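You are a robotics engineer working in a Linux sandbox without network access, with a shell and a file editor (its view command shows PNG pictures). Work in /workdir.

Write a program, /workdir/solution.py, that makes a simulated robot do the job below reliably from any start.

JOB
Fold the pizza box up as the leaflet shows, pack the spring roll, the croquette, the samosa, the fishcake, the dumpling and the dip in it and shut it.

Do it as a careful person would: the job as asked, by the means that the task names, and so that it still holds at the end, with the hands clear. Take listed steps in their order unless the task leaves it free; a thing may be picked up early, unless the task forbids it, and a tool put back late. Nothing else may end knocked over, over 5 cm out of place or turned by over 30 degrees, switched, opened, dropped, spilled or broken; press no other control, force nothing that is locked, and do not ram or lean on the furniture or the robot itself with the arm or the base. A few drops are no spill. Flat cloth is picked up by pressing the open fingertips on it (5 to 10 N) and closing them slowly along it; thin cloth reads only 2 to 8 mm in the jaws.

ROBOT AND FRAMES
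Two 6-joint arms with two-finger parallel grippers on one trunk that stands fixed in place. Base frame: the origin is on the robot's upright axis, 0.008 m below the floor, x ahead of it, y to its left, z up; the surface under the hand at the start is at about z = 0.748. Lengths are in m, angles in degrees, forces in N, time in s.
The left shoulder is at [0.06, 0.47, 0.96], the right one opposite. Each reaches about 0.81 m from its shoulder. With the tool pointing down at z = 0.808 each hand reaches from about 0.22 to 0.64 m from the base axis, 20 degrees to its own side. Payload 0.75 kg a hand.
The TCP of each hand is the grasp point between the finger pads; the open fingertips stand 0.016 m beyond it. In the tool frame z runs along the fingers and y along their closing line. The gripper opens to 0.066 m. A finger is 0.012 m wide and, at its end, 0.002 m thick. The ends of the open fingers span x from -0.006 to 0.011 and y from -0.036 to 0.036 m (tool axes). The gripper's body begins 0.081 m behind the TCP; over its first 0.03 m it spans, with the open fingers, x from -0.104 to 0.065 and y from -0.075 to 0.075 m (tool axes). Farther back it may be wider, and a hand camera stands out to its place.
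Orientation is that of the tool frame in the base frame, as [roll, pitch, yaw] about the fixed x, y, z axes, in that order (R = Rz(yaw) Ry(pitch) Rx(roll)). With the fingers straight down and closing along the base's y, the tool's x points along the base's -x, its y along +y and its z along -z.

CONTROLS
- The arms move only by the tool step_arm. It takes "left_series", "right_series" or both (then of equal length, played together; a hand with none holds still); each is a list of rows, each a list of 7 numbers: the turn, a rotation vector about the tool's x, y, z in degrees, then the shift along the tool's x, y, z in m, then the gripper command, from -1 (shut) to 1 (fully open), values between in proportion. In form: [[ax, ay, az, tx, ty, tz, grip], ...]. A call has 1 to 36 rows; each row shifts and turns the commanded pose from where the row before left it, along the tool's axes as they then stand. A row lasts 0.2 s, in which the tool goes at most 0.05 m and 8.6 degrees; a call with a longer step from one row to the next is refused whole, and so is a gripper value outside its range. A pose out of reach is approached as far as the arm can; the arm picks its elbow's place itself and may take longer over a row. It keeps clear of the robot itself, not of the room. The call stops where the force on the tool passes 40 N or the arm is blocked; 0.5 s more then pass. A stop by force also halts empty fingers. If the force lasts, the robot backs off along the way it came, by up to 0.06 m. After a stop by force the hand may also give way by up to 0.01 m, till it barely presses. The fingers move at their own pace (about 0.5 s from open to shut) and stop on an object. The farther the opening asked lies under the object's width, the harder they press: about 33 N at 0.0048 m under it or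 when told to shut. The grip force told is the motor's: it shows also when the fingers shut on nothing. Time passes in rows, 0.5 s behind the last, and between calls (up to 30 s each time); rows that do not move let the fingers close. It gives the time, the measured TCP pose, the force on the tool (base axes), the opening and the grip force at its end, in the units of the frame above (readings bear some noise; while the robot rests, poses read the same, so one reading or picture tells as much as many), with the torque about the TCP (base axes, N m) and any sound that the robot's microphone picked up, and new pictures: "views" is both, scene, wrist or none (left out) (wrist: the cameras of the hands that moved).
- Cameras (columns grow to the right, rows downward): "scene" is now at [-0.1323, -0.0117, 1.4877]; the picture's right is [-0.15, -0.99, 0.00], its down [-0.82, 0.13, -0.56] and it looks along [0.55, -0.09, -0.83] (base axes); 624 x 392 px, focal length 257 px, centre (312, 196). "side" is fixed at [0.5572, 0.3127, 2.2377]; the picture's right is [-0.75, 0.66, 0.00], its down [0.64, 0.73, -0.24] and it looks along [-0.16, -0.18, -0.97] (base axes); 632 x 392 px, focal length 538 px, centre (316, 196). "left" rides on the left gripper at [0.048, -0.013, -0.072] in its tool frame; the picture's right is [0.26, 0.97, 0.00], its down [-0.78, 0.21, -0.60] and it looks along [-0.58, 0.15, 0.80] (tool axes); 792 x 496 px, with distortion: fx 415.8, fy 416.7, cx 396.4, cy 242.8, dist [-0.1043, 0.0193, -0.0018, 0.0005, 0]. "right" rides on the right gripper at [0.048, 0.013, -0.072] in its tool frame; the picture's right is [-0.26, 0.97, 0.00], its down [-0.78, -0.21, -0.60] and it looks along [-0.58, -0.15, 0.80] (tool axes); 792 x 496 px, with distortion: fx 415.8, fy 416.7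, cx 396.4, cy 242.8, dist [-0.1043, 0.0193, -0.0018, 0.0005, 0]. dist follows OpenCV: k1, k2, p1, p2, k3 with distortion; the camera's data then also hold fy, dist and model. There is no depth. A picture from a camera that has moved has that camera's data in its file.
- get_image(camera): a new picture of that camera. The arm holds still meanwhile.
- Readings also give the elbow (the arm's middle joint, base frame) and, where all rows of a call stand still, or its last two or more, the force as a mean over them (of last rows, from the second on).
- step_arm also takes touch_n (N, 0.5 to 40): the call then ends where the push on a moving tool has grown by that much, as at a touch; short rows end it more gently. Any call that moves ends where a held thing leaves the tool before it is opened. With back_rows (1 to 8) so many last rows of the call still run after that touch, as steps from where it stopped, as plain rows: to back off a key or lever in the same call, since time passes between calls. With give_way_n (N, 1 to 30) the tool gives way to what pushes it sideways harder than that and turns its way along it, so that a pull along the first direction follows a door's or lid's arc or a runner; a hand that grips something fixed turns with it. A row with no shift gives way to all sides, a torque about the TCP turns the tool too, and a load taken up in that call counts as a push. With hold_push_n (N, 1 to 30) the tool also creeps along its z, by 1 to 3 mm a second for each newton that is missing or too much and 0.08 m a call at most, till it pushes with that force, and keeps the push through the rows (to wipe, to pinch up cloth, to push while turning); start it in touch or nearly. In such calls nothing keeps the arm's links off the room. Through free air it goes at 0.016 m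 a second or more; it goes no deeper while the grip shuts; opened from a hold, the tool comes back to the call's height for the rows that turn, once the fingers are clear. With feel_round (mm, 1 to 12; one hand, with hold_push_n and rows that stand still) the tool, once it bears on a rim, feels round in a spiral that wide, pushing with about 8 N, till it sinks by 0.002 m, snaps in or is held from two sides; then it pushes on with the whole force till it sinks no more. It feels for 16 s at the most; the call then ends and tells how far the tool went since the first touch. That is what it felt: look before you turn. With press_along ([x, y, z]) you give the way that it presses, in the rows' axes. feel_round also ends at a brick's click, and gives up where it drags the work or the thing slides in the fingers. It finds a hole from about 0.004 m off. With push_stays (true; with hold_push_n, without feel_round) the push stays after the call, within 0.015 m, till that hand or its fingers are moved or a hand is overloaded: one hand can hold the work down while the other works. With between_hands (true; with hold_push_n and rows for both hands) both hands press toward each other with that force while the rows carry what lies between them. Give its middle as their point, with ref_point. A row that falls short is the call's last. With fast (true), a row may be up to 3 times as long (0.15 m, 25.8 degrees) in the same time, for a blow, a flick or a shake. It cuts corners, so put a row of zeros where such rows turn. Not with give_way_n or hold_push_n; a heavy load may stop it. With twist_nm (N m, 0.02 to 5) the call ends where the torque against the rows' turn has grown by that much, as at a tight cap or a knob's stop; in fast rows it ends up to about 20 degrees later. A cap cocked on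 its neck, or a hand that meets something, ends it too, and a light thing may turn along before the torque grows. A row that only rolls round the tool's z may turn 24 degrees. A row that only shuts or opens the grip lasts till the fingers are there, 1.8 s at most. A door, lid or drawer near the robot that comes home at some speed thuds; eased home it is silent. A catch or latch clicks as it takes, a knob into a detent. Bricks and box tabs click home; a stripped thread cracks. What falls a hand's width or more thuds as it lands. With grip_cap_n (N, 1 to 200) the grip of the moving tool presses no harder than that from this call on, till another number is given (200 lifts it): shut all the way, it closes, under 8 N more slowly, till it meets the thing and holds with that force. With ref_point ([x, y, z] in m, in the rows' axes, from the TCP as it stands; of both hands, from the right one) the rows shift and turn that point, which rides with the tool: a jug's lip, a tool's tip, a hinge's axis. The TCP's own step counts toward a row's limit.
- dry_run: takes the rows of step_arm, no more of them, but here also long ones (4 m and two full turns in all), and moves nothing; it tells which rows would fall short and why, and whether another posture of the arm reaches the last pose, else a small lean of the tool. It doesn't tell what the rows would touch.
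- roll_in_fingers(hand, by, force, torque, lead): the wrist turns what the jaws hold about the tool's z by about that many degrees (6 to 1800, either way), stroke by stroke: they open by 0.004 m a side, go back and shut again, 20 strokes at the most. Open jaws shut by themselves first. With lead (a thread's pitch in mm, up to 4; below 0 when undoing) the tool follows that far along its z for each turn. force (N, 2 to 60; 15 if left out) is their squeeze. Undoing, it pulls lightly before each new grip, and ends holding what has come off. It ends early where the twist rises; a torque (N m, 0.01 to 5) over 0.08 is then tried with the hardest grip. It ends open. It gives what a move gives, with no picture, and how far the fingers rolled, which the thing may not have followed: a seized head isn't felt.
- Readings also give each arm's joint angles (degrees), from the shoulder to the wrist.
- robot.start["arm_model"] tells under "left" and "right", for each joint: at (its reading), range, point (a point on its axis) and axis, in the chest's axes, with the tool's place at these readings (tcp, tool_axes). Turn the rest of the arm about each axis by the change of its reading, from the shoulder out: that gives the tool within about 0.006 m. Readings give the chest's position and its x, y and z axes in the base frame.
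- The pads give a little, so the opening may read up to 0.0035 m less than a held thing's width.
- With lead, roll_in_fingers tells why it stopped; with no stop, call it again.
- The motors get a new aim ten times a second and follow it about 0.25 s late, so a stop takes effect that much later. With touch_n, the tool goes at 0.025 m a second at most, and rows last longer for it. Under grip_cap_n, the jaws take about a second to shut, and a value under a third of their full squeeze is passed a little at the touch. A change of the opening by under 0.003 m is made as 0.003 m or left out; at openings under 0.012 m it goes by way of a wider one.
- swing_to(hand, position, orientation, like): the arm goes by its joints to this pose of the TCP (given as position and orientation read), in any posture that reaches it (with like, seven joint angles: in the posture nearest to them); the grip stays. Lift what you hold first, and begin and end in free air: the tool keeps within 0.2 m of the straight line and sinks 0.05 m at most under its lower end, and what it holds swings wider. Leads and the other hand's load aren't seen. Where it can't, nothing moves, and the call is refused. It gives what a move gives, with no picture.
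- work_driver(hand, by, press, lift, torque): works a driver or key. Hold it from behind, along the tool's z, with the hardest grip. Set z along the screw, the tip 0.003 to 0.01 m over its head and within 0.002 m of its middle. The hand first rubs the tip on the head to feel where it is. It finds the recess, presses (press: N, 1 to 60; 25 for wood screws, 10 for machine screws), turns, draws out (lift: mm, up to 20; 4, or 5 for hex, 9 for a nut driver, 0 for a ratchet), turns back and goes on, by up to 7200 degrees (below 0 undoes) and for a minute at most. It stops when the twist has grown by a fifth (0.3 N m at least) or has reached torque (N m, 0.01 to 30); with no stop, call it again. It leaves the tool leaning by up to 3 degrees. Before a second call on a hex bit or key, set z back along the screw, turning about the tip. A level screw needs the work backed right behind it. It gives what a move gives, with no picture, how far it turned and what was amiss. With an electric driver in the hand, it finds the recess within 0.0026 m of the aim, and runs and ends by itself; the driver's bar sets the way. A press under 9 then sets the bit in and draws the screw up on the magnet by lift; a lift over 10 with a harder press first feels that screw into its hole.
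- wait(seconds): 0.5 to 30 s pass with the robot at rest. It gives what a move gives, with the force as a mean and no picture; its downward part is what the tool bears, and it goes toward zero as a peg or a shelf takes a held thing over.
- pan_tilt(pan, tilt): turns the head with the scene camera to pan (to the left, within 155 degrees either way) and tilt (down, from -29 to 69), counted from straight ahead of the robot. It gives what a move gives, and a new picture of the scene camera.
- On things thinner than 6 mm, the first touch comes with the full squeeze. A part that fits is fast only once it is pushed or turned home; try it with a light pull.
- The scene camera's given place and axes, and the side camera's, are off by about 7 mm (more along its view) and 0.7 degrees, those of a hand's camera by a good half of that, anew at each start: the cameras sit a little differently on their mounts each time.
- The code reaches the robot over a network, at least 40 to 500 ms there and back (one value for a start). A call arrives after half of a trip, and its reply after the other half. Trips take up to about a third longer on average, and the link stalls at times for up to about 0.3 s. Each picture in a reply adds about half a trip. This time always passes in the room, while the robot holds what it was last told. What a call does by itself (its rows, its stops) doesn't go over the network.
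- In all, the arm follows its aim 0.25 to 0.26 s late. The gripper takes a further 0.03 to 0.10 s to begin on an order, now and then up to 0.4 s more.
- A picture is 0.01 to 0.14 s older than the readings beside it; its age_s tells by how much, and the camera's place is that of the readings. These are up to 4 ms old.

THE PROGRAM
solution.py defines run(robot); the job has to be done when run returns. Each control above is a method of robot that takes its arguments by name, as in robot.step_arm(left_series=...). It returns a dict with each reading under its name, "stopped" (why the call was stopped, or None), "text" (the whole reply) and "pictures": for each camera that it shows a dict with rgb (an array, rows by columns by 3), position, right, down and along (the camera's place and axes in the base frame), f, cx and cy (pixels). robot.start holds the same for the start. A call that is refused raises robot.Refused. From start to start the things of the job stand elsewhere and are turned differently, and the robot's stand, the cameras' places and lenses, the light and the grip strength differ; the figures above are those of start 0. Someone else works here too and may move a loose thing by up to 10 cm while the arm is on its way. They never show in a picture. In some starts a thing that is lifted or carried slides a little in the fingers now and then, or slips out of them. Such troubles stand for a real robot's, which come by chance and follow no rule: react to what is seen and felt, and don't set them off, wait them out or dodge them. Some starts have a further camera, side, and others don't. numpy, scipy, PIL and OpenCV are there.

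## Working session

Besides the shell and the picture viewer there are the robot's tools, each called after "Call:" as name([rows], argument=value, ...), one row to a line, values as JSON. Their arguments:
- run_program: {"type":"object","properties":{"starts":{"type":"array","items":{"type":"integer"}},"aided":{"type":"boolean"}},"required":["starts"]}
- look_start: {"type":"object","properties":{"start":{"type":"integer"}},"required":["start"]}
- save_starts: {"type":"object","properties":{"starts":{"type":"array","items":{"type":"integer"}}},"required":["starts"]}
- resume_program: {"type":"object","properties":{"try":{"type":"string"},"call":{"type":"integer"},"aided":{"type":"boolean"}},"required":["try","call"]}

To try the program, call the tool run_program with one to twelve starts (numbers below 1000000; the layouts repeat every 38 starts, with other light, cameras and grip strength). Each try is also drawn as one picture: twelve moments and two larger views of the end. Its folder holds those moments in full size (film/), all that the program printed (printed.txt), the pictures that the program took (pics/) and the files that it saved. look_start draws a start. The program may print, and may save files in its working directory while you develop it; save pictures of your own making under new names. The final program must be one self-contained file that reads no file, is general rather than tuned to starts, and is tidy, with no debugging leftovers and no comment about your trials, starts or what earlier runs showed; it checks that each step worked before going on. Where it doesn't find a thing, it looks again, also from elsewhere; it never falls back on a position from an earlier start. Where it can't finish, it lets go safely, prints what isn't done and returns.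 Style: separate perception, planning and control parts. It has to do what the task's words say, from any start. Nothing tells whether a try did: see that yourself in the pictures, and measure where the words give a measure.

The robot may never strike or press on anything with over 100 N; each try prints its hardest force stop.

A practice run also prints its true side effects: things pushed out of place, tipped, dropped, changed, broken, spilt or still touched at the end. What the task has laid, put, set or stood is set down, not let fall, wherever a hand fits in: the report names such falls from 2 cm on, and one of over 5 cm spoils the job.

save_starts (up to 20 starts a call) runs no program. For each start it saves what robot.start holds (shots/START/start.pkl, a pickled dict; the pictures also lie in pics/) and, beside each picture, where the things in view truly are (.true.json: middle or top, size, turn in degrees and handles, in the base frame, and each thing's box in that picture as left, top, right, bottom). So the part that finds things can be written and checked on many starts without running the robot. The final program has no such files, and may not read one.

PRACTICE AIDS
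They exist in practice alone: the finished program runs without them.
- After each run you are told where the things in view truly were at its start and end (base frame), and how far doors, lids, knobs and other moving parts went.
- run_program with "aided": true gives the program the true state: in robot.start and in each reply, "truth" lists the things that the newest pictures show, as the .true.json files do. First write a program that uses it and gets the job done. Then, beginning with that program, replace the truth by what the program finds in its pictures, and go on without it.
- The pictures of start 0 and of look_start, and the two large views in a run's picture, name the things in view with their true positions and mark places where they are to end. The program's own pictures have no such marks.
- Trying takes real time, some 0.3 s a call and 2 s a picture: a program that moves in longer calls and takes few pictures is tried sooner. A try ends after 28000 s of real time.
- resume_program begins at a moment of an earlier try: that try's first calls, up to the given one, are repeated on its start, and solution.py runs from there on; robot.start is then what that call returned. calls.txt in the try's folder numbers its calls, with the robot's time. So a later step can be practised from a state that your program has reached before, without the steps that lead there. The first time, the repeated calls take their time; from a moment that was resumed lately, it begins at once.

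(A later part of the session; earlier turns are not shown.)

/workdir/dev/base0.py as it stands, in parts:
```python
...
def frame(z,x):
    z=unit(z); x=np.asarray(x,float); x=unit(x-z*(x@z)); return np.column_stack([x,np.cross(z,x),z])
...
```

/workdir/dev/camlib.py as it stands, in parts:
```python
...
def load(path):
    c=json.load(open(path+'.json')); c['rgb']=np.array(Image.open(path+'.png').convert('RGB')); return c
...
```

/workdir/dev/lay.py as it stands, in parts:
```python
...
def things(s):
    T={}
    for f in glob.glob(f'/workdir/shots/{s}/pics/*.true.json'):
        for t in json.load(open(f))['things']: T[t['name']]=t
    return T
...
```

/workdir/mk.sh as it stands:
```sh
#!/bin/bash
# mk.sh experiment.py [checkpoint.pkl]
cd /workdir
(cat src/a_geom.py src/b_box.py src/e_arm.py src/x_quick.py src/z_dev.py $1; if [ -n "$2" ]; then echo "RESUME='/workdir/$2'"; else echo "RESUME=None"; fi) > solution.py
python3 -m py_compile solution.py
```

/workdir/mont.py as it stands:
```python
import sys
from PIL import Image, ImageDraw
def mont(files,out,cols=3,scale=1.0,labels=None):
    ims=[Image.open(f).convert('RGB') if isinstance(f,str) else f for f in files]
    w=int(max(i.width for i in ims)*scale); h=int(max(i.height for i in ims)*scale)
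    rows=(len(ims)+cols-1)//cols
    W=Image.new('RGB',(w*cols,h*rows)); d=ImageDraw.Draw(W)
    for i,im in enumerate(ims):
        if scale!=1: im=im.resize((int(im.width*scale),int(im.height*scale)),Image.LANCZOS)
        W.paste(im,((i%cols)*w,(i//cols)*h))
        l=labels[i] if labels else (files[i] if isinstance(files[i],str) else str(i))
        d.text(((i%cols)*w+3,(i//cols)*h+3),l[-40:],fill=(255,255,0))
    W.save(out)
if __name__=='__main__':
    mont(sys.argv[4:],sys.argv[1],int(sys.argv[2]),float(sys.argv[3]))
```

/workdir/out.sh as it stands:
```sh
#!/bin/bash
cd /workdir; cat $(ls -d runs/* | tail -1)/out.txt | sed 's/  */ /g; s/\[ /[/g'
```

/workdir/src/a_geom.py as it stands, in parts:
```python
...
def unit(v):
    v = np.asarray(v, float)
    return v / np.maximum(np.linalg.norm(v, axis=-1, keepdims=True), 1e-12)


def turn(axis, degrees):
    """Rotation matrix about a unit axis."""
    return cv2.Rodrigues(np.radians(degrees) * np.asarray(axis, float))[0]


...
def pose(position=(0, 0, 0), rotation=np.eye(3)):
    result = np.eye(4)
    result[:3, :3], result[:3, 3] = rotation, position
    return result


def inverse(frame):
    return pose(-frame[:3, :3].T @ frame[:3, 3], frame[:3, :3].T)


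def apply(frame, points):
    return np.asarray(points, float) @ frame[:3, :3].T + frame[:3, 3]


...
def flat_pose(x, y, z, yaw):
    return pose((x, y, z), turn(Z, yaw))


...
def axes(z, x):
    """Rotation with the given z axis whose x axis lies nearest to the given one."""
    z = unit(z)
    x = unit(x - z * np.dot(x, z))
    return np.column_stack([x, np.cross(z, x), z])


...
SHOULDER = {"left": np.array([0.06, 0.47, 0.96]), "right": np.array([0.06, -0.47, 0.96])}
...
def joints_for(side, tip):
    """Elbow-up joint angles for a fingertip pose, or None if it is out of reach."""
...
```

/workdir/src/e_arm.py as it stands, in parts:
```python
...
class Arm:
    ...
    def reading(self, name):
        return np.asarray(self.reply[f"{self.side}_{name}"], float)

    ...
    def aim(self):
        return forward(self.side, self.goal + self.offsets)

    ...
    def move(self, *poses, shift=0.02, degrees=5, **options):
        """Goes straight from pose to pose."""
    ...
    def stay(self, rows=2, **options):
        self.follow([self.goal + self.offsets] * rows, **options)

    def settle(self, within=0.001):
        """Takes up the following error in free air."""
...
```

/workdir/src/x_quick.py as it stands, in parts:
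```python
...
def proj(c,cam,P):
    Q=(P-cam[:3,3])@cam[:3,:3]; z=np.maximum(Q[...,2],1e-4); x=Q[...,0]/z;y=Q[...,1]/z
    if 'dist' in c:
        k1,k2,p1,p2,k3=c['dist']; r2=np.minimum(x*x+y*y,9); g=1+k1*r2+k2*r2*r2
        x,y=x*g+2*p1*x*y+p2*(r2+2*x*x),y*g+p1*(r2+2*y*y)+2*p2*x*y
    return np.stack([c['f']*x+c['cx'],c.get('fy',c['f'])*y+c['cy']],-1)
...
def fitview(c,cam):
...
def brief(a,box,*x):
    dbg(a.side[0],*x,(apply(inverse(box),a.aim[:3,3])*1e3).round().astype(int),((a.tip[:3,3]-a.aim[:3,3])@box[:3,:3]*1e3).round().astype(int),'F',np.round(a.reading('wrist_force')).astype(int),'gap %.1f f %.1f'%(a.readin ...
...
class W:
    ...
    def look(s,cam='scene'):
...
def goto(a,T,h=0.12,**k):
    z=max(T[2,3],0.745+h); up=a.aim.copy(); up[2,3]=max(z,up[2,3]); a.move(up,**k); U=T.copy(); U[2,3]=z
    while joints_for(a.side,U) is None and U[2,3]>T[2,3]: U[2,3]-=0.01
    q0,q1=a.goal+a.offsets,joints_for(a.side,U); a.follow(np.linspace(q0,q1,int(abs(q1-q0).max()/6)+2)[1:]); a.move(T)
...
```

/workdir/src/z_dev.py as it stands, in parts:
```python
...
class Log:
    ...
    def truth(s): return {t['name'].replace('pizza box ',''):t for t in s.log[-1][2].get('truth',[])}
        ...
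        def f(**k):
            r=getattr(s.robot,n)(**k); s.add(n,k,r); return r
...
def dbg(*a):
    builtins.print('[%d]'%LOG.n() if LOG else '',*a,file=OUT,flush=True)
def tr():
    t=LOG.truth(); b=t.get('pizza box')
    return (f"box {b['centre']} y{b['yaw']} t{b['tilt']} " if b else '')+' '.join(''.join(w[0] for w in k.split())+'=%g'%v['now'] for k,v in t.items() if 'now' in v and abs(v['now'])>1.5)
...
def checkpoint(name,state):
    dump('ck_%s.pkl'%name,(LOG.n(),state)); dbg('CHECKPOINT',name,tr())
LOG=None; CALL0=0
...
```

```bash
cd /workdir; python3 - <<'E'
import pickle,numpy as np
np.set_printoptions(precision=2,suppress=True,linewidth=200)
for s in range(0,40):
    r=pickle.load(open(f'shots/{s}/start.pkl','rb')); p=r['pictures']; c=p['scene']; l=p['left']
    print(s,np.array(c['position']),c['rgb'].shape[1],round(c['f']),'dist' in c or '',r.get('head pan, tilt'),l['rgb'].shape[1],round(l['f']),'side' in p or '')
E
R=runs; python3 mont.py /tmp/m.png 4 0.5 $R/019_start8/c00{34,51,89}_left.jpg $R/019_start8/c0127_left.jpg $R/025_start8/c0{275,309}_left.jpg $R/026_start8/c0{435,449}_left.jpg $R/035_start8/c0612_left.jpg $R/042_start8/c07{31,59}_left.jpg $R/045_start8/c0{775,797,818}_left.jpg $R/053_start8/c0{844,951}_left.jpg
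```

```text
0 [-0.13 -0.01  1.49] 624 257  [-8.8, 56.0] 792 416 True
1 [0.05 0.83 1.55] 624 361  None 792 416 True
2 [-0.13 -0.35  1.43] 624 538  None 792 416 True
3 [-0.01  1.16  1.61] 624 534  None 792 416 True
4 [0.85 0.54 1.67] 624 472  None 792 416 True
5 [ 0.8  -0.53  1.38] 624 430  None 792 416 True
6 [-0.09 -0.39  1.42] 624 538  None 792 416 True
7 [-0.22 -0.41  1.94] 624 538  None 792 416 True
8 [0.47 0.78 1.55] 624 356  None 792 416 True
9 [ 0.82 -0.67  1.42] 624 432  None 792 416 True
10 [-0.14  0.02  1.48] 624 300  [13.0, 62.8] 792 416 True
11 [-0.38 -0.63  2.27] 624 538  None 792 416 True
12 [ 0.86 -0.41  1.43] 624 523  None 792 416 True
13 [0.76 0.74 1.58] 624 394  None 792 416 True
14 [-0.07 -0.37  1.46] 624 502  None 792 416 True
15 [0.77 1.28 1.55] 624 503  None 792 416 True
16 [ 0.87 -0.36  1.6 ] 624 455  None 792 416 True
17 [-0.24 -0.94  2.13] 624 538  None 792 416 True
18 [0.42 0.97 1.36] 624 402  None 792 416 True
19 [ 0.08 -0.42  1.63] 624 535  None 792 416 True
20 [0.01 0.89 1.53] 624 366  None 792 416 True
21 [0.62 1.15 1.55] 624 538  None 792 416 True
22 [-0.06  1.44  1.98] 624 538  None 792 416 True
23 [ 0.93 -0.29  1.58] 624 507  None 792 416 True
24 [0.31 0.96 1.46] 624 355  None 792 416 True
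25 [ 0.73 -0.4   1.6 ] 624 513  None 792 416 True
26 [-0.41 -1.06  1.89] 624 538  None 792 416 True
27 [ 0.83 -0.26  1.65] 624 421  None 792 416 True
28 [0.08 0.71 1.46] 624 383  None 792 416 True
29 [0.22 0.68 1.67] 624 346  None 792 416 True
30 [0.65 1.06 1.75] 624 538  None 792 416 True
31 [0.43 0.84 1.43] 624 346  None 792 416 True
32 [-0.05 -1.05  2.11] 624 538  None 792 416 True
33 [-0.24 -0.38  1.51] 624 538  None 792 416 True
34 [ 0.75 -0.52  1.5 ] 624 484  None 792 416 True
35 [ 0.79 -0.37  1.68] 624 425  None 792 416 True
36 [0.16 0.54 1.69] 624 326  None 792 416 True
37 [0.12 0.91 1.57] 624 383  None 792 416 True
38 [-0.14 -0.01  1.48] 624 315  [-8.5, 60.3] 792 416 True
39 [ 0.86 -0.29  1.61] 624 421  None 792 416 True
```

View /tmp/m.png

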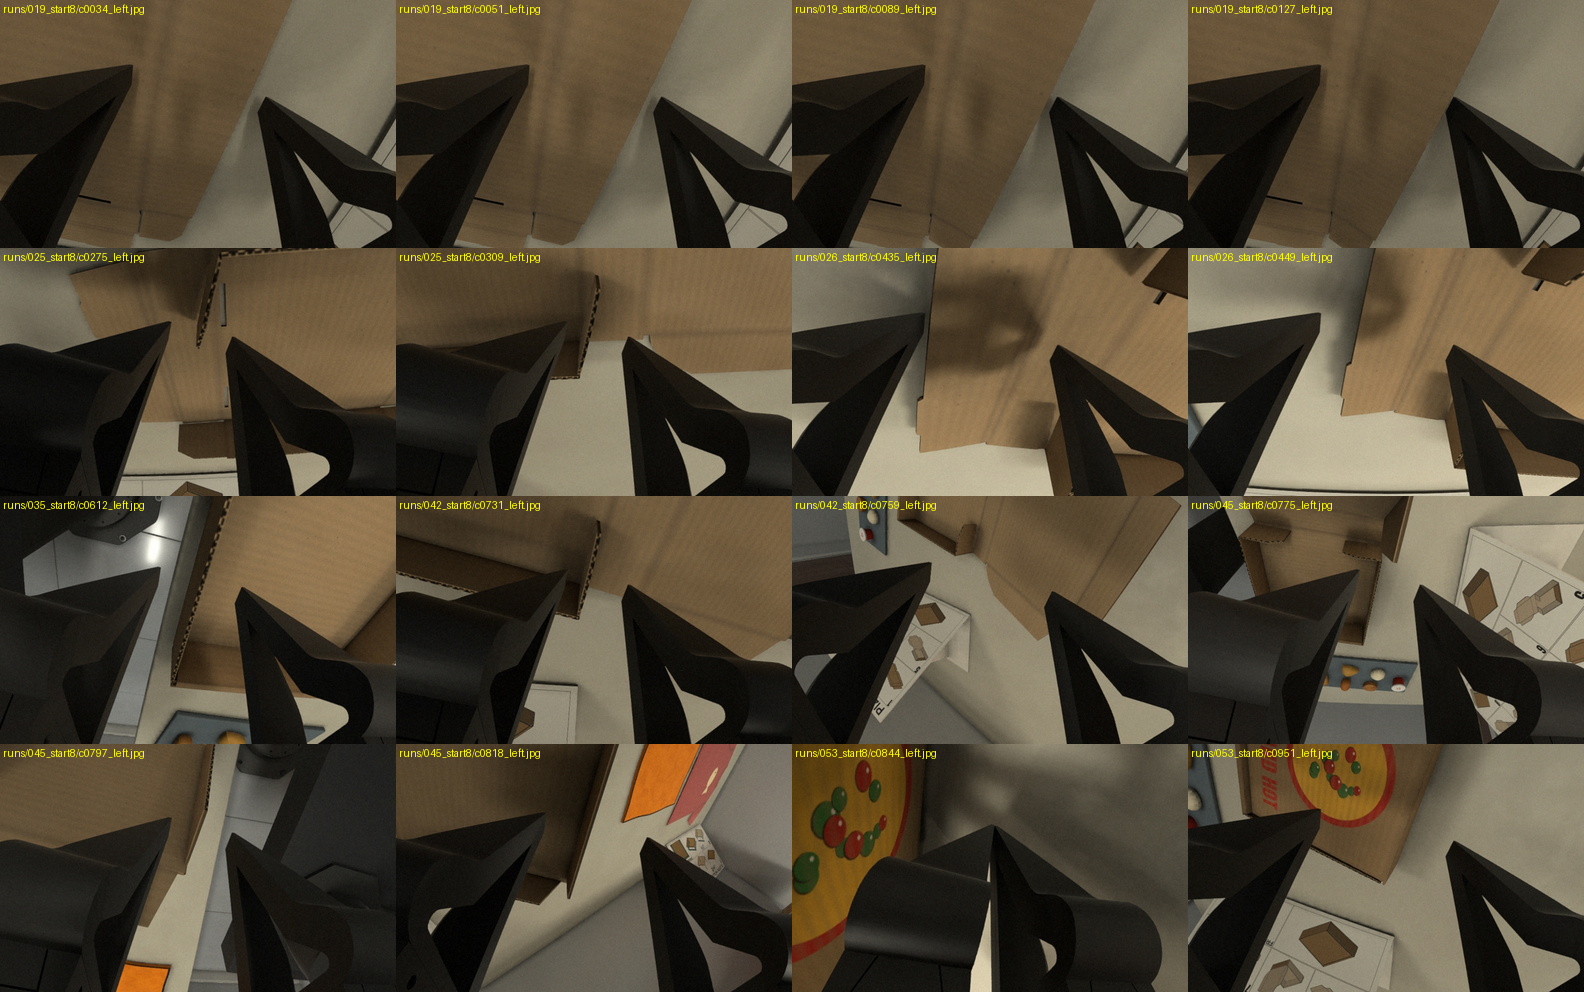

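```bash
cd /workdir; cat > dev/e36.py <<'E'
def main(robot,w):
    L,R=w.arms['left'],w.arms['right']; R.stay(2,push=0); R.stay(3,gap=0.03); R.move(R.aim@pose(-Z*0.09)); B=w.look('right').frame.copy(); dbg(tr())
    def O(az,t): return turn(Z,az)@turn(Y,-t)@axes(-Z,-X)
    def pos(n):
        robot.get_image(camera='right'); t=LOG.truth().get(n); return t
    for n,xy,t in(('spring roll',(-0.045,0.04),25),('croquette',(0.0,0.03),30),('samosa',(0.045,0.0),32),('fishcake',(-0.045,-0.05),15),('dumpling',(0.005,-0.03),25),('dip',(0.04,-0.055),24)):
        robot.get_image(camera='side'); f=LOG.truth().get(n)
        if not f: robot.get_image(camera='scene'); f=LOG.truth()[n]
        p=np.array([*f['centre'][:2],f['foot_top_z'][0]+0.005])
        az=[f['yaw']+k*180 for k in(0,1)] if n in('spring roll','croquette') else [f['yaw']+90+k*60 for k in range(6)] if n=='samosa' else [30]
        az=min(az,key=lambda a:abs((a-30+180)%360-180)); G=pose(p,O(az,t)); goto(R,pose(Z*0.08)@G,gap=0.066); R.settle(); pos(n); R.move(G,shift=0.01); R.settle(); pos(n)
        R.stay(8,gap=0,grip_cap_n=4); dbg(n,az,'gap',R.reading('finger_gap'),R.reading('finger_force'),pos(n))
        R.move(pose(Z*0.065)@G,loaded=True,shift=0.01); q=apply(B,(*xy,0.0015+0.006)); d=q-SHOULDER['right']; D=pose(q,O(np.degrees(np.arctan2(d[1],d[0]))+15,t)); dbg(joints_for('right',D))
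        R.move(pose(Z*0.07)@D,loaded=True); R.settle(); dbg(R.reading('finger_gap'),R.reading('finger_force'),pos(n)); R.move(D,shift=0.008,loaded=True); R.settle(); brief(R,B); dbg(pos(n)); R.stay(4,gap=float(R.reading('finger_gap'))+0.012); R.move(pose(Z*0.07)@D); dbg('left at',q,pos(n),tr()[:40])
    checkpoint('packed',w)
E
./mk.sh dev/e36.py runs/045_start8/ck_flap.pkl
```

```text
(no output)
```

Call:
resume_program(try="045_start8", call=818, aided=true)

```text
start 8: the program ran to its end; ended at 1246 s after 20 calls; force stops 0; side effects: snack roll is still touched; picture: runs/055_start8/film.png
truly, at the start (base frame, m): pizza box middle [0.416, 0.12, 0.745], turned -4.0 degrees; spring roll middle [0.392, -0.221, 0.765], turned -85.0 degrees; pizza box inside top [0.416, 0.122, 0.746], turned -4.0 degrees; croquette middle [0.461, -0.26, 0.766], turned -94.0 degrees; samosa middle [0.474, -0.174, 0.763], turned -79.0 degrees; fishcake middle [0.541, -0.264, 0.762], turned -89.0 degrees; dumpling middle [0.554, -0.179, 0.766], turned -97.0 degrees; dip middle [0.625, -0.218, 0.769], turned -74.0 degrees; pizza box left front ear middle [0.28, -0.002, 0.745], turned to -0.0 degrees (shut 90.0, open 0.0); pizza box left side middle [0.289, 0.13, 0.745], turned to 0.0 degrees (shut 90.0, open 0.0); pizza box front wall middle [0.406, -0.012, 0.745], turned to -0.0 degrees (shut 90.0, open 0.0); chopping board middle [0.51, -0.219, 0.748], turned -89.0 degrees; pizza box wall top middle [0.404, -0.04, 0.745], turned to -0.0 degrees (shut 90.0, open 0.0); pizza box inner wall middle [0.402, -0.069, 0.745], turned to 0.0 degrees (shut 90.0, open 0.0); pizza box left back ear middle [0.3, 0.261, 0.745], turned to 0.0 degrees (shut 90.0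, open 0.0); pizza box right front ear middle [0.533, -0.022, 0.745], turned to -0.0 degrees (shut 90.0, open 0.0)
truly, at the end (base frame, m): pizza box middle [0.396, 0.125, 0.745], turned 0.0 degrees; spring roll middle [0.395, -0.223, 0.827], turned -85.0 degrees; pizza box inside top [0.396, 0.127, 0.746], turned 0.0 degrees; croquette middle [0.461, -0.26, 0.766], turned -94.0 degrees; samosa middle [0.474, -0.174, 0.763], turned -79.0 degrees; fishcake middle [0.541, -0.264, 0.762], turned -89.0 degrees; dumpling middle [0.554, -0.179, 0.766], turned -97.0 degrees; dip middle [0.625, -0.218, 0.769], turned -74.0 degrees; pizza box lid flap middle [0.398, 0.412, 0.912], turned to 84.5 degrees (shut 90.0, open 0.0); chopping board middle [0.51, -0.219, 0.748], turned -89.0 degrees; pizza box lid middle [0.397, 0.354, 0.824], turned to 36.9 degrees (shut 90.0, open 0.0); pizza box left lid wing middle [0.3, 0.343, 0.841], turned to 89.5 degrees (shut 90.0, open 0.0); pizza box right lid wing middle [0.495, 0.341, 0.841], turned to 89.3 degrees (shut 90.0, open 0.0); pizza box left back ear middle [0.324, 0.227, 0.77], turned to 93.2 degrees (shut 90.0, open 0.0); pizza box back wall middle [0.397, 0.257, 0.748], turned to 8.3 degrees (shut 90.0, open 0.0); pizza box wall top middle [0.395, 0.022, 0.796], turned to 87.4 degrees (shut 90.0, open 0.0)
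truly, parts that move: pizza box left front ear turns from 90 (shut) to 0 (open) degrees: -0 at the start, -0 to 89.6 on the way, 89.6 at the end; pizza box left side turns from 90 (shut) to 0 (open) degrees: 0 at the start, 0 to 90.5 on the way, 90.5 at the end; pizza box front wall turns from 90 (shut) to 0 (open) degrees: -0 at the start, -0 to 89.4 on the way, 89.4 at the end; pizza box wall top turns from 90 (shut) to 0 (open) degrees: -0 at the start, -0 to 87.4 on the way, 87.4 at the end; pizza box inner wall turns from 90 (shut) to 0 (open) degrees: 0 at the start, 0 to 91.8 on the way, 91.8 at the end; pizza box left back ear turns from 90 (shut) to 0 (open) degrees: 0 at the start, 0 to 93.2 on the way, 93.2 at the end; pizza box right front ear turns from 90 (shut) to 0 (open) degrees: -0 at the start, -0 to -0 on the way, -0 at the end; pizza box lid flap turns from 90 (shut) to 0 (open) degrees: 84.5 at the start, 84.5 to 84.5 on the way, 84.5 at the end
```

```bash
cd /workdir; ./out.sh | sed "s/'name': '[a-z ]*', //; s/'size': [^]]*], //; s/, 'box.*}//; s/'//g" | cut -c1-200
```

```text
[823] box [0.396, 0.125, 0.745] y0.0 t0 lfe=89.6 lf=84.5 wt=87.4 fw=89.4 iw=91.8 ls=90.5 l=36.9 llw=89.5
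[837] spring roll 95.0 gap 0.0235 3.4 {centre: [0.395, -0.221, 0.765], yaw: -85.0, tilt: 0, foot_top_z: [0.753, 0.777]}
[838] None
[838] EXC [(main, 616), (move, 310)] Setback("a pose is out of the right arms reach")
```

```bash
cd /workdir; cat > dev/e36.py <<'E'
def main(robot,w):
    L,R=w.arms['left'],w.arms['right']; R.stay(2,push=0); R.move(pose((-0.01,-0.12,0))@R.aim,shift=0.008); R.stay(3,gap=0.03); R.move(R.aim@pose(-Z*0.09)); B=w.look('right').frame.copy(); dbg(tr())
    def O(az,t,r): return turn(Z,az)@turn(Y,-t)@turn(X,r)@axes(-Z,-X)
    def pos(n):
        for c in('right','scene','side'):
            robot.get_image(camera=c); t=LOG.truth().get(n)
            if t: return t
    for n,xy,t,r,az2 in(('spring roll',(-0.035,0.056),0,20,0),('croquette',(0.048,0.056),0,0,0),('samosa',(-0.04,0.008),20,0,90),('fishcake',(0.04,0.008),25,0,90),('dumpling',(0.04,-0.047),0,0,90),('dip',(-0.04,-0.047),20,0,90)):
        f=pos(n); half=f['size'][1]/2; g=min(0.066,2*half+0.02)
        p=np.array([*f['centre'][:2],f['foot_top_z'][0]+0.011]); deep=0.006 if not r else 0.003
        az=[f['yaw']+k*180 for k in(0,1)] if n in('spring roll','croquette') else [f['yaw']+90+k*60 for k in range(6)] if n=='samosa' else [30]
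        az=min(az,key=lambda a:abs((a-30+(90 if r else 0)+180)%360-180)); G=pose(p,O(az,t,r))@pose(Z*deep); goto(R,pose(Z*0.08)@G,gap=0.066); R.settle(); pos(n); R.move(G,shift=0.01,gap=g); R.settle(); pos(n)
        R.stay(8,gap=0,grip_cap_n=4); dbg(n,az,'gap',R.reading('finger_gap'),R.reading('finger_force'),pos(n))
        R.move(pose(Z*0.065)@G,loaded=True,shift=0.01); q=apply(B,(*xy,0.0015+0.012)); D=pose(q,O(az2,t,r))@pose(Z*deep)
        if joints_for('right',pose(Z*0.07)@D) is None: D=pose(q,O(az2,t,20))@pose(Z*deep)
        R.move(pose(Z*0.07)@D,loaded=True); R.settle(); dbg(R.reading('finger_gap'),R.reading('finger_force'),pos(n)); R.move(D,shift=0.008,loaded=True); R.settle(); dbg(pos(n)); R.stay(4,gap=float(R.reading('finger_gap'))+0.012); R.move(pose(Z*0.07)@D); dbg('left at',q,pos(n),tr()[:40])
    checkpoint('packed',w)
E
./mk.sh dev/e36.py runs/045_start8/ck_flap.pkl
```

```text
(no output)
```

Call:
resume_program(try="045_start8", call=818, aided=true)

```text
start 8: the program ran to its end; ended at 1445 s after 197 calls; force stops 0; side effects: none; picture: runs/056_start8/film.png
truly, at the start (base frame, m): pizza box middle [0.416, 0.12, 0.745], turned -4.0 degrees; spring roll middle [0.392, -0.221, 0.765], turned -85.0 degrees; pizza box inside top [0.416, 0.122, 0.746], turned -4.0 degrees; croquette middle [0.461, -0.26, 0.766], turned -94.0 degrees; samosa middle [0.474, -0.174, 0.763], turned -79.0 degrees; fishcake middle [0.541, -0.264, 0.762], turned -89.0 degrees; dumpling middle [0.554, -0.179, 0.766], turned -97.0 degrees; dip middle [0.625, -0.218, 0.769], turned -74.0 degrees; pizza box left front ear middle [0.28, -0.002, 0.745], turned to -0.0 degrees (shut 90.0, open 0.0); pizza box left side middle [0.289,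 0.13, 0.745], turned to 0.0 degrees (shut 90.0, open 0.0); pizza box front wall middle [0.406, -0.012, 0.745], turned to -0.0 degrees (shut 90.0, open 0.0); chopping board middle [0.51, -0.219, 0.748], turned -89.0 degrees; pizza box wall top middle [0.404, -0.04, 0.745], turned to -0.0 degrees (shut 90.0, open 0.0); pizza box inner wall middle [0.402, -0.069, 0.745], turned to 0.0 degrees (shut 90.0, open 0.0); pizza box left back ear middle [0.3, 0.261, 0.745], turned to 0.0 degrees (shut 90.0, open 0.0); pizza box right front ear middle [0.533, -0.022, 0.745], turned to -0.0 degrees (shut 90.0, open 0.0)
truly, at the end (base frame, m): pizza box middle [0.387, 0.008, 0.745], turned 0.0 degrees; spring roll middle [0.354, 0.065, 0.758], turned 0.0 degrees; pizza box inside top [0.387, 0.009, 0.746], turned 0.0 degrees; croquette middle [0.429, 0.071, 0.759], turned -180.0 degrees; samosa middle [0.349, 0.018, 0.756], turned -2.0 degrees; fishcake middle [0.43, 0.013, 0.755], turned -30.0 degrees; dumpling middle [0.425, -0.038, 0.759], turned -40.0 degrees; dip middle [0.348, -0.045, 0.762], turned -13.0 degrees; pizza box wall top middle [0.388, -0.096, 0.796], turned to 87.4 degrees (shut 90.0, open 0.0); pizza box lid flap middle [0.386, 0.3, 0.907], turned to 84.4 degrees (shut 90.0, open 0.0); pizza box inner wall middle [0.388, -0.092, 0.771], turned to 91.8 degrees (shut 90.0, open 0.0); pizza box front wall middle [0.388, -0.099, 0.77], turned to 89.4 degrees (shut 90.0, open 0.0); pizza box left side middle [0.286, 0.007, 0.77], turned to 90.2 degrees (shut 90.0, open 0.0); pizza box right side middle [0.489, 0.008, 0.77], turned to 89.1 degrees (shut 90.0, open 0.0); pizza box left back ear middle [0.314, 0.109, 0.77], turned to 93.2 degrees (shut 90.0, open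 0.0); pizza box lid middle [0.387, 0.239, 0.82], turned to 36.0 degrees (shut 90.0, open 0.0)
truly, parts that move: pizza box left front ear turns from 90 (shut) to 0 (open) degrees: -0 at the start, -0 to 89.6 on the way, 89.6 at the end; pizza box left side turns from 90 (shut) to 0 (open) degrees: 0 at the start, 0 to 90.5 on the way, 90.2 at the end; pizza box front wall turns from 90 (shut) to 0 (open) degrees: -0 at the start, -0 to 89.4 on the way, 89.4 at the end; pizza box wall top turns from 90 (shut) to 0 (open) degrees: -0 at the start, -0 to 87.4 on the way, 87.4 at the end; pizza box inner wall turns from 90 (shut) to 0 (open) degrees: 0 at the start, 0 to 91.8 on the way, 91.8 at the end; pizza box left back ear turns from 90 (shut) to 0 (open) degrees: 0 at the start, 0 to 93.2 on the way, 93.2 at the end; pizza box right front ear turns from 90 (shut) to 0 (open) degrees: -0 at the start, -0 to 89.6 on the way, 89.6 at the end; pizza box lid flap turns from 90 (shut) to 0 (open) degrees: 84.5 at the start, 84.4 to 84.5 on the way, 84.4 at the end
```

```bash
cd /workdir; ./out.sh | sed "s/'name': '[a-z ]*', //; s/'size': [^]]*], //; s/, 'box.*}//; s/'//g" | cut -c1-200
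```

```text
[824] box [0.387, 0.008, 0.745] y0.0 t0 lf=84.4 lfe=89.6 wt=87.4 fw=89.4 iw=91.8 ls=90.2 l=36 llw=89.5
[837] spring roll -85.0 gap 0.0226 4.7 {centre: [0.395, -0.221, 0.765], yaw: -84.0, tilt: 3, foot_top_z: [0.753, 0.778]}
[844] 0.0226 4.8 {centre: [0.357, 0.066, 0.831], yaw: 1.0, tilt: 3, foot_top_z: [0.818, 0.844]}
[850] {centre: [0.354, 0.066, 0.761], yaw: 1.0, tilt: 4, foot_top_z: [0.748, 0.773]}
[853] left at [0.3521 0.0625 0.7569] {centre: [0.354, 0.065, 0.758], yaw: 0.0, tilt: 0, foot_top_z: [0.746, 0.77]} box [0.387, 0.008, 0.745] y0.0 t0 lf=84.
[870] croquette 86.0 gap 0.0274 4.0 {centre: [0.462, -0.26, 0.766], yaw: -93.0, tilt: 0, foot_top_z: [0.753, 0.779]}
[877] 0.0274 3.9 {centre: [0.431, 0.068, 0.83], yaw: -180.0, tilt: 20, foot_top_z: [0.813, 0.847]}
[883] {centre: [0.429, 0.067, 0.762], yaw: -180.0, tilt: 19, foot_top_z: [0.745, 0.779]}
[886] left at [0.4351 0.0623 0.7569] {centre: [0.429, 0.071, 0.759], yaw: -180.0, tilt: 0, foot_top_z: [0.746, 0.772]} box [0.387, 0.008, 0.745] y0.0 t0 lf=84.
[903] samosa 11.0 gap 0.0413 3.8 {centre: [0.474, -0.171, 0.763], yaw: -81.0, tilt: 0, foot_top_z: [0.753, 0.774]}
[910] 0.0413 3.5 {centre: [0.348, 0.019, 0.83], yaw: -2.0, tilt: 1, foot_top_z: [0.82, 0.841]}
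[915] {centre: [0.349, 0.018, 0.759], yaw: -2.0, tilt: 1, foot_top_z: [0.748, 0.77]}
[918] left at [0.347 0.0145 0.7569] {centre: [0.349, 0.018, 0.756], yaw: -2.0, tilt: 0, foot_top_z: [0.746, 0.767]} box [0.387, 0.008, 0.745] y0.0 t0 lf=84.
[934] fishcake 30 gap 0.0446 4.3 {centre: [0.539, -0.262, 0.762], yaw: -90.0, tilt: 0, foot_top_z: [0.753, 0.771]}
[941] 0.0446 4.3 {centre: [0.432, 0.013, 0.831], yaw: -30.0, tilt: 1, foot_top_z: [0.821, 0.84]}
[947] {centre: [0.43, 0.013, 0.758], yaw: -30.0, tilt: 0, foot_top_z: [0.748, 0.767]}
[950] left at [0.427 0.0143 0.7569] {centre: [0.43, 0.013, 0.755], yaw: -30.0, tilt: 0, foot_top_z: [0.746, 0.764]} box [0.387, 0.008, 0.745] y0.0 t0 lf=84.
[967] dumpling 30 gap 0.0382 2.7 {centre: [0.553, -0.176, 0.766], yaw: -99.0, tilt: 0, foot_top_z: [0.753, 0.779]}
[974] 0.0382 2.1 {centre: [0.432, -0.041, 0.834], yaw: -40.0, tilt: 1, foot_top_z: [0.82, 0.847]}
[980] {centre: [0.425, -0.038, 0.76], yaw: -40.0, tilt: 0, foot_top_z: [0.747, 0.773]}
[983] left at [0.4269 -0.0407 0.7569] {centre: [0.425, -0.038, 0.759], yaw: -40.0, tilt: 0, foot_top_z: [0.746, 0.772]} box [0.387, 0.008, 0.745] y0.0 t0 lf=84.
[1000] dip 30 gap 0.0389 2.8 {centre: [0.623, -0.215, 0.769], yaw: -74.0, tilt: 0, foot_top_z: [0.753, 0.784]}
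[1007] 0.0389 2.7 {centre: [0.349, -0.045, 0.83], yaw: -14.0, tilt: 0, foot_top_z: [0.814, 0.846]}
[1012] {centre: [0.348, -0.045, 0.762], yaw: -13.0, tilt: 0, foot_top_z: [0.746, 0.777]}
[1015] left at [0.3469 -0.0405 0.7569] {centre: [0.348, -0.045, 0.762], yaw: -13.0, tilt: 0, foot_top_z: [0.746, 0.777]} box [0.387, 0.008, 0.745] y0.0 t0 wt=87.
[1015] CHECKPOINT packed box [0.387, 0.008, 0.745] y0.0 t0 wt=87.4 lf=84.4 iw=91.8 fw=89.4 ls=90.2 rs=89.1 lbe=93.2 l=36
```

```bash
cd /workdir; ls runs/056_start8/c*right.jpg | sed 's/.*\/c0*//; s/_right.jpg//' | tr '\n' ' '; F=($(ls runs/056_start8/c*right.jpg)); python3 mont.py /tmp/m.png 4 0.5 ${F[2]} ${F[9]} ${F[16]} ${F[18]} ${F[30]} ${F[37]} ${F[40]} ${F[42]}
```

```text
824 825 831 835 837 844 850 853 854 862 868 870 877 883 886 887 895 901 903 910 915 918 919 927 932 934 941 947 950 951 959 965 967 974 980 983 984 992 998 1000 1007 1012 1015 
```

View /tmp/m.png

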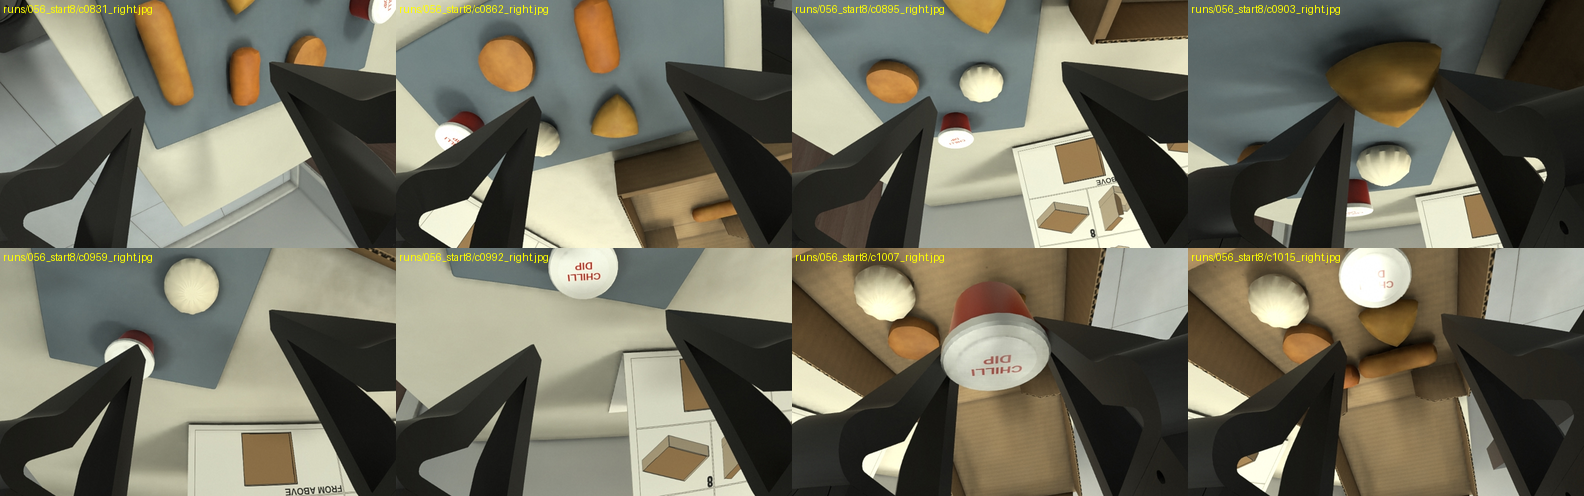

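```bash
cd /workdir; python3 mont.py /tmp/m.png 4 0.5 shots/{1,7,10,15,25,27,33,34}/pics/000_left.png; python3 - <<'E'
import pickle,numpy as np,sys
sys.path.insert(0,'dev'); from lay import *; from camlib import *
np.set_printoptions(precision=2,suppress=True,linewidth=200)
P=[];S={'scene':[],'left':[],'right':[]}
for s in range(40):
    r=pickle.load(open(f'shots/{s}/start.pkl','rb')); P.append(r['left_position']+r['right_position'] if isinstance(r['left_position'],list) else np.r_[r['left_position'],r['right_position']])
    T=things(s); b=T['pizza box']; F=flat_pose(*b['centre'],b['yaw']); c=r['pictures']['scene']; f=cv2.GaussianBlur(c['rgb'].astype(np.float32),(0,0),1.0)+4
    def col(P):
        uv=proj(c,P); v=np.stack([map_coordinates(f[...,k],uv.T[::-1],order=1) for k in range(3)],1); v=v[v.mean(1)>=0.75*v.mean(1).max()]; v=np.median(v,0); return [v.mean(),np.log(v[0]/v[2]),np.log(v[0]/v[1])]
    card=col(apply(F,[(x,y,0) for x in(-.08,0,.08) for y in np.arange(-.2,.4,.03)])); tab=col(apply(F,[(.165,y,0) for y in np.arange(-.2,.4,.03)]))
    o=[col(np.array([T[n]['centre']])+[0,0,T[n]['size'][2]/2]) if n in T else [np.nan]*3 for n in('spring roll','croquette','samosa','fishcake','dumpling','dip','chopping board')]
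    S['scene'].append([tab]+[[v[0]/tab[0],v[1]-tab[1],v[2]-tab[2]] for v in [card]+o])
print(np.min(P,0),np.max(P,0)); S=np.array(S['scene'])
for i,n in enumerate('table card roll croq samosa fish dump dip board'.split()): print(n,np.nanpercentile(S[:,i],[0,10,50,90,100],axis=0).T.ravel())
E
```

```text
[ 0.26 -0.04  0.94  0.27 -0.75  0.95] [ 0.37  0.2   1.08  0.46 -0.11  1.08]
table [102.76 116.87 129.54 139.2  150.32   0.05   0.09   0.16   0.23   0.35  -0.02  -0.     0.04   0.08   0.11]
card [ 0.65  0.68  0.78  1.01  1.18 -0.03 -0.01  0.28  0.33  0.34 -0.01 -0.01  0.12  0.15  0.16]
roll [ 0.3   0.43  0.56  0.7   0.88 -0.25 -0.09  0.75  0.88  0.95 -0.11 -0.03  0.29  0.32  0.34]
croq [ 0.19  0.4   0.5   0.58  0.66 -0.25 -0.14  0.94  1.11  1.18 -0.11 -0.04  0.41  0.47  0.49]
samosa [ 0.21  0.5   0.64  0.73  0.84 -0.19 -0.03  0.75  0.88  0.97 -0.09 -0.01  0.23  0.27  0.3 ]
fish [ 0.1   0.46  0.55  0.64  0.68 -0.28 -0.01  0.76  0.85  0.9  -0.12  0.03  0.32  0.36  0.37]
dump [ 0.24  0.51  0.94  1.11  1.26 -0.22 -0.13  0.02  0.07  0.09 -0.1  -0.06  0.    0.02  0.03]
dip [ 0.21  0.51  0.99  1.16  1.37 -0.29 -0.16 -0.08  0.04  1.06 -0.14 -0.05 -0.01  0.12  0.96]
board [ 0.37  0.42  0.5   0.56  0.58 -0.42 -0.34 -0.29 -0.24  0.07 -0.22 -0.17 -0.13 -0.1   0.02]
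```

View /tmp/m.png

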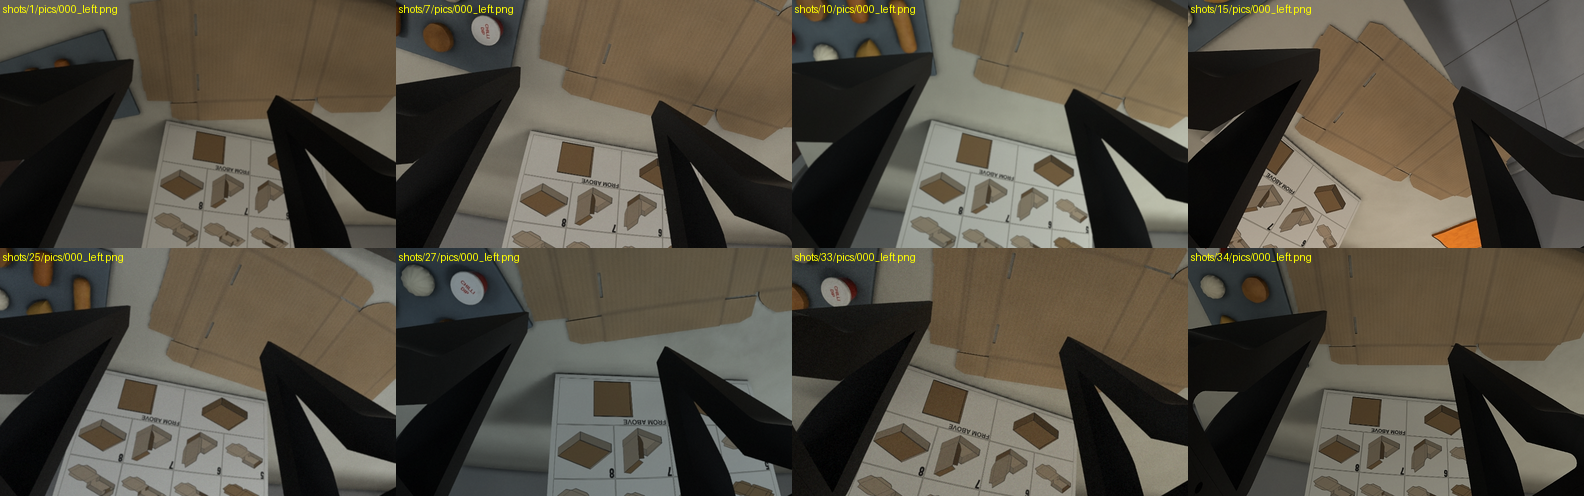

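```bash
cd /workdir; mkdir -p old; cp -r src old/src; cp mk.sh old/; cat > /tmp/lf.py <<'E'
import pickle,sys
sys.path.insert(0,'/workdir/dev')
from lay import things
for f in('a_geom','b_box','e_arm','x_quick'): exec(open(f'/workdir/old/src/{f}.py').read())
ims=[]
for s,pa,pb in((10,(271,243),(560,309)),(27,(318,251),(700,264)),(34,(272,283),(520,299))):
    r=pickle.load(open(f'/workdir/shots/{s}/start.pkl','rb')); b=things(s)['pizza box']; F=flat_pose(*b['centre'][:2],b['foot_top_z'][0],b['yaw']); c=r['pictures']['left']
    cam=inverse(F)@pose(c['position'],np.column_stack([c['right'],c['down'],c['along']])); cam,P,*_=fitview(c,cam); cam,P,*_=fitview(c,cam)
    def g(uv): return np.r_[least_squares(lambda p:proj(c,cam,np.r_[p,0])-uv,[0.2,0]).x,0]
    A,B=g(pa),g(pb); y=unit(B-A); x=np.cross(y,Z); up=unit(x*0.0965+Z*0.265); print(s,len(P),A,y)
    u,v=np.meshgrid(np.arange(0.45,-0.03,-0.0005),np.arange(0.16,-0.01,-0.0005)); uv=proj(c,cam,A+u[...,None]*y+v[...,None]*up).astype(np.float32)
    o=cv2.remap(c['rgb'],uv[...,0],uv[...,1],2)[...,::-1]; o=np.clip(o*1.5,0,255).astype(np.uint8)
    o[::4,20::40]=(0,160,0); o[0::40,::4]=(0,160,0); ims.append(o)
cv2.imwrite('/tmp/m.png',np.vstack(ims))
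E
python3 /tmp/lf.py
```

```text
10 105 [ 0.27847314 -0.2393848   0.        ] [0.02412962 0.99970884 0.        ]
27 113 [ 0.20759218 -0.2062635   0.        ] [0.21667958 0.97624278 0.        ]
34 131 [ 0.22837226 -0.19467312  0.        ] [0.08503348 0.99637809 0.        ]
```

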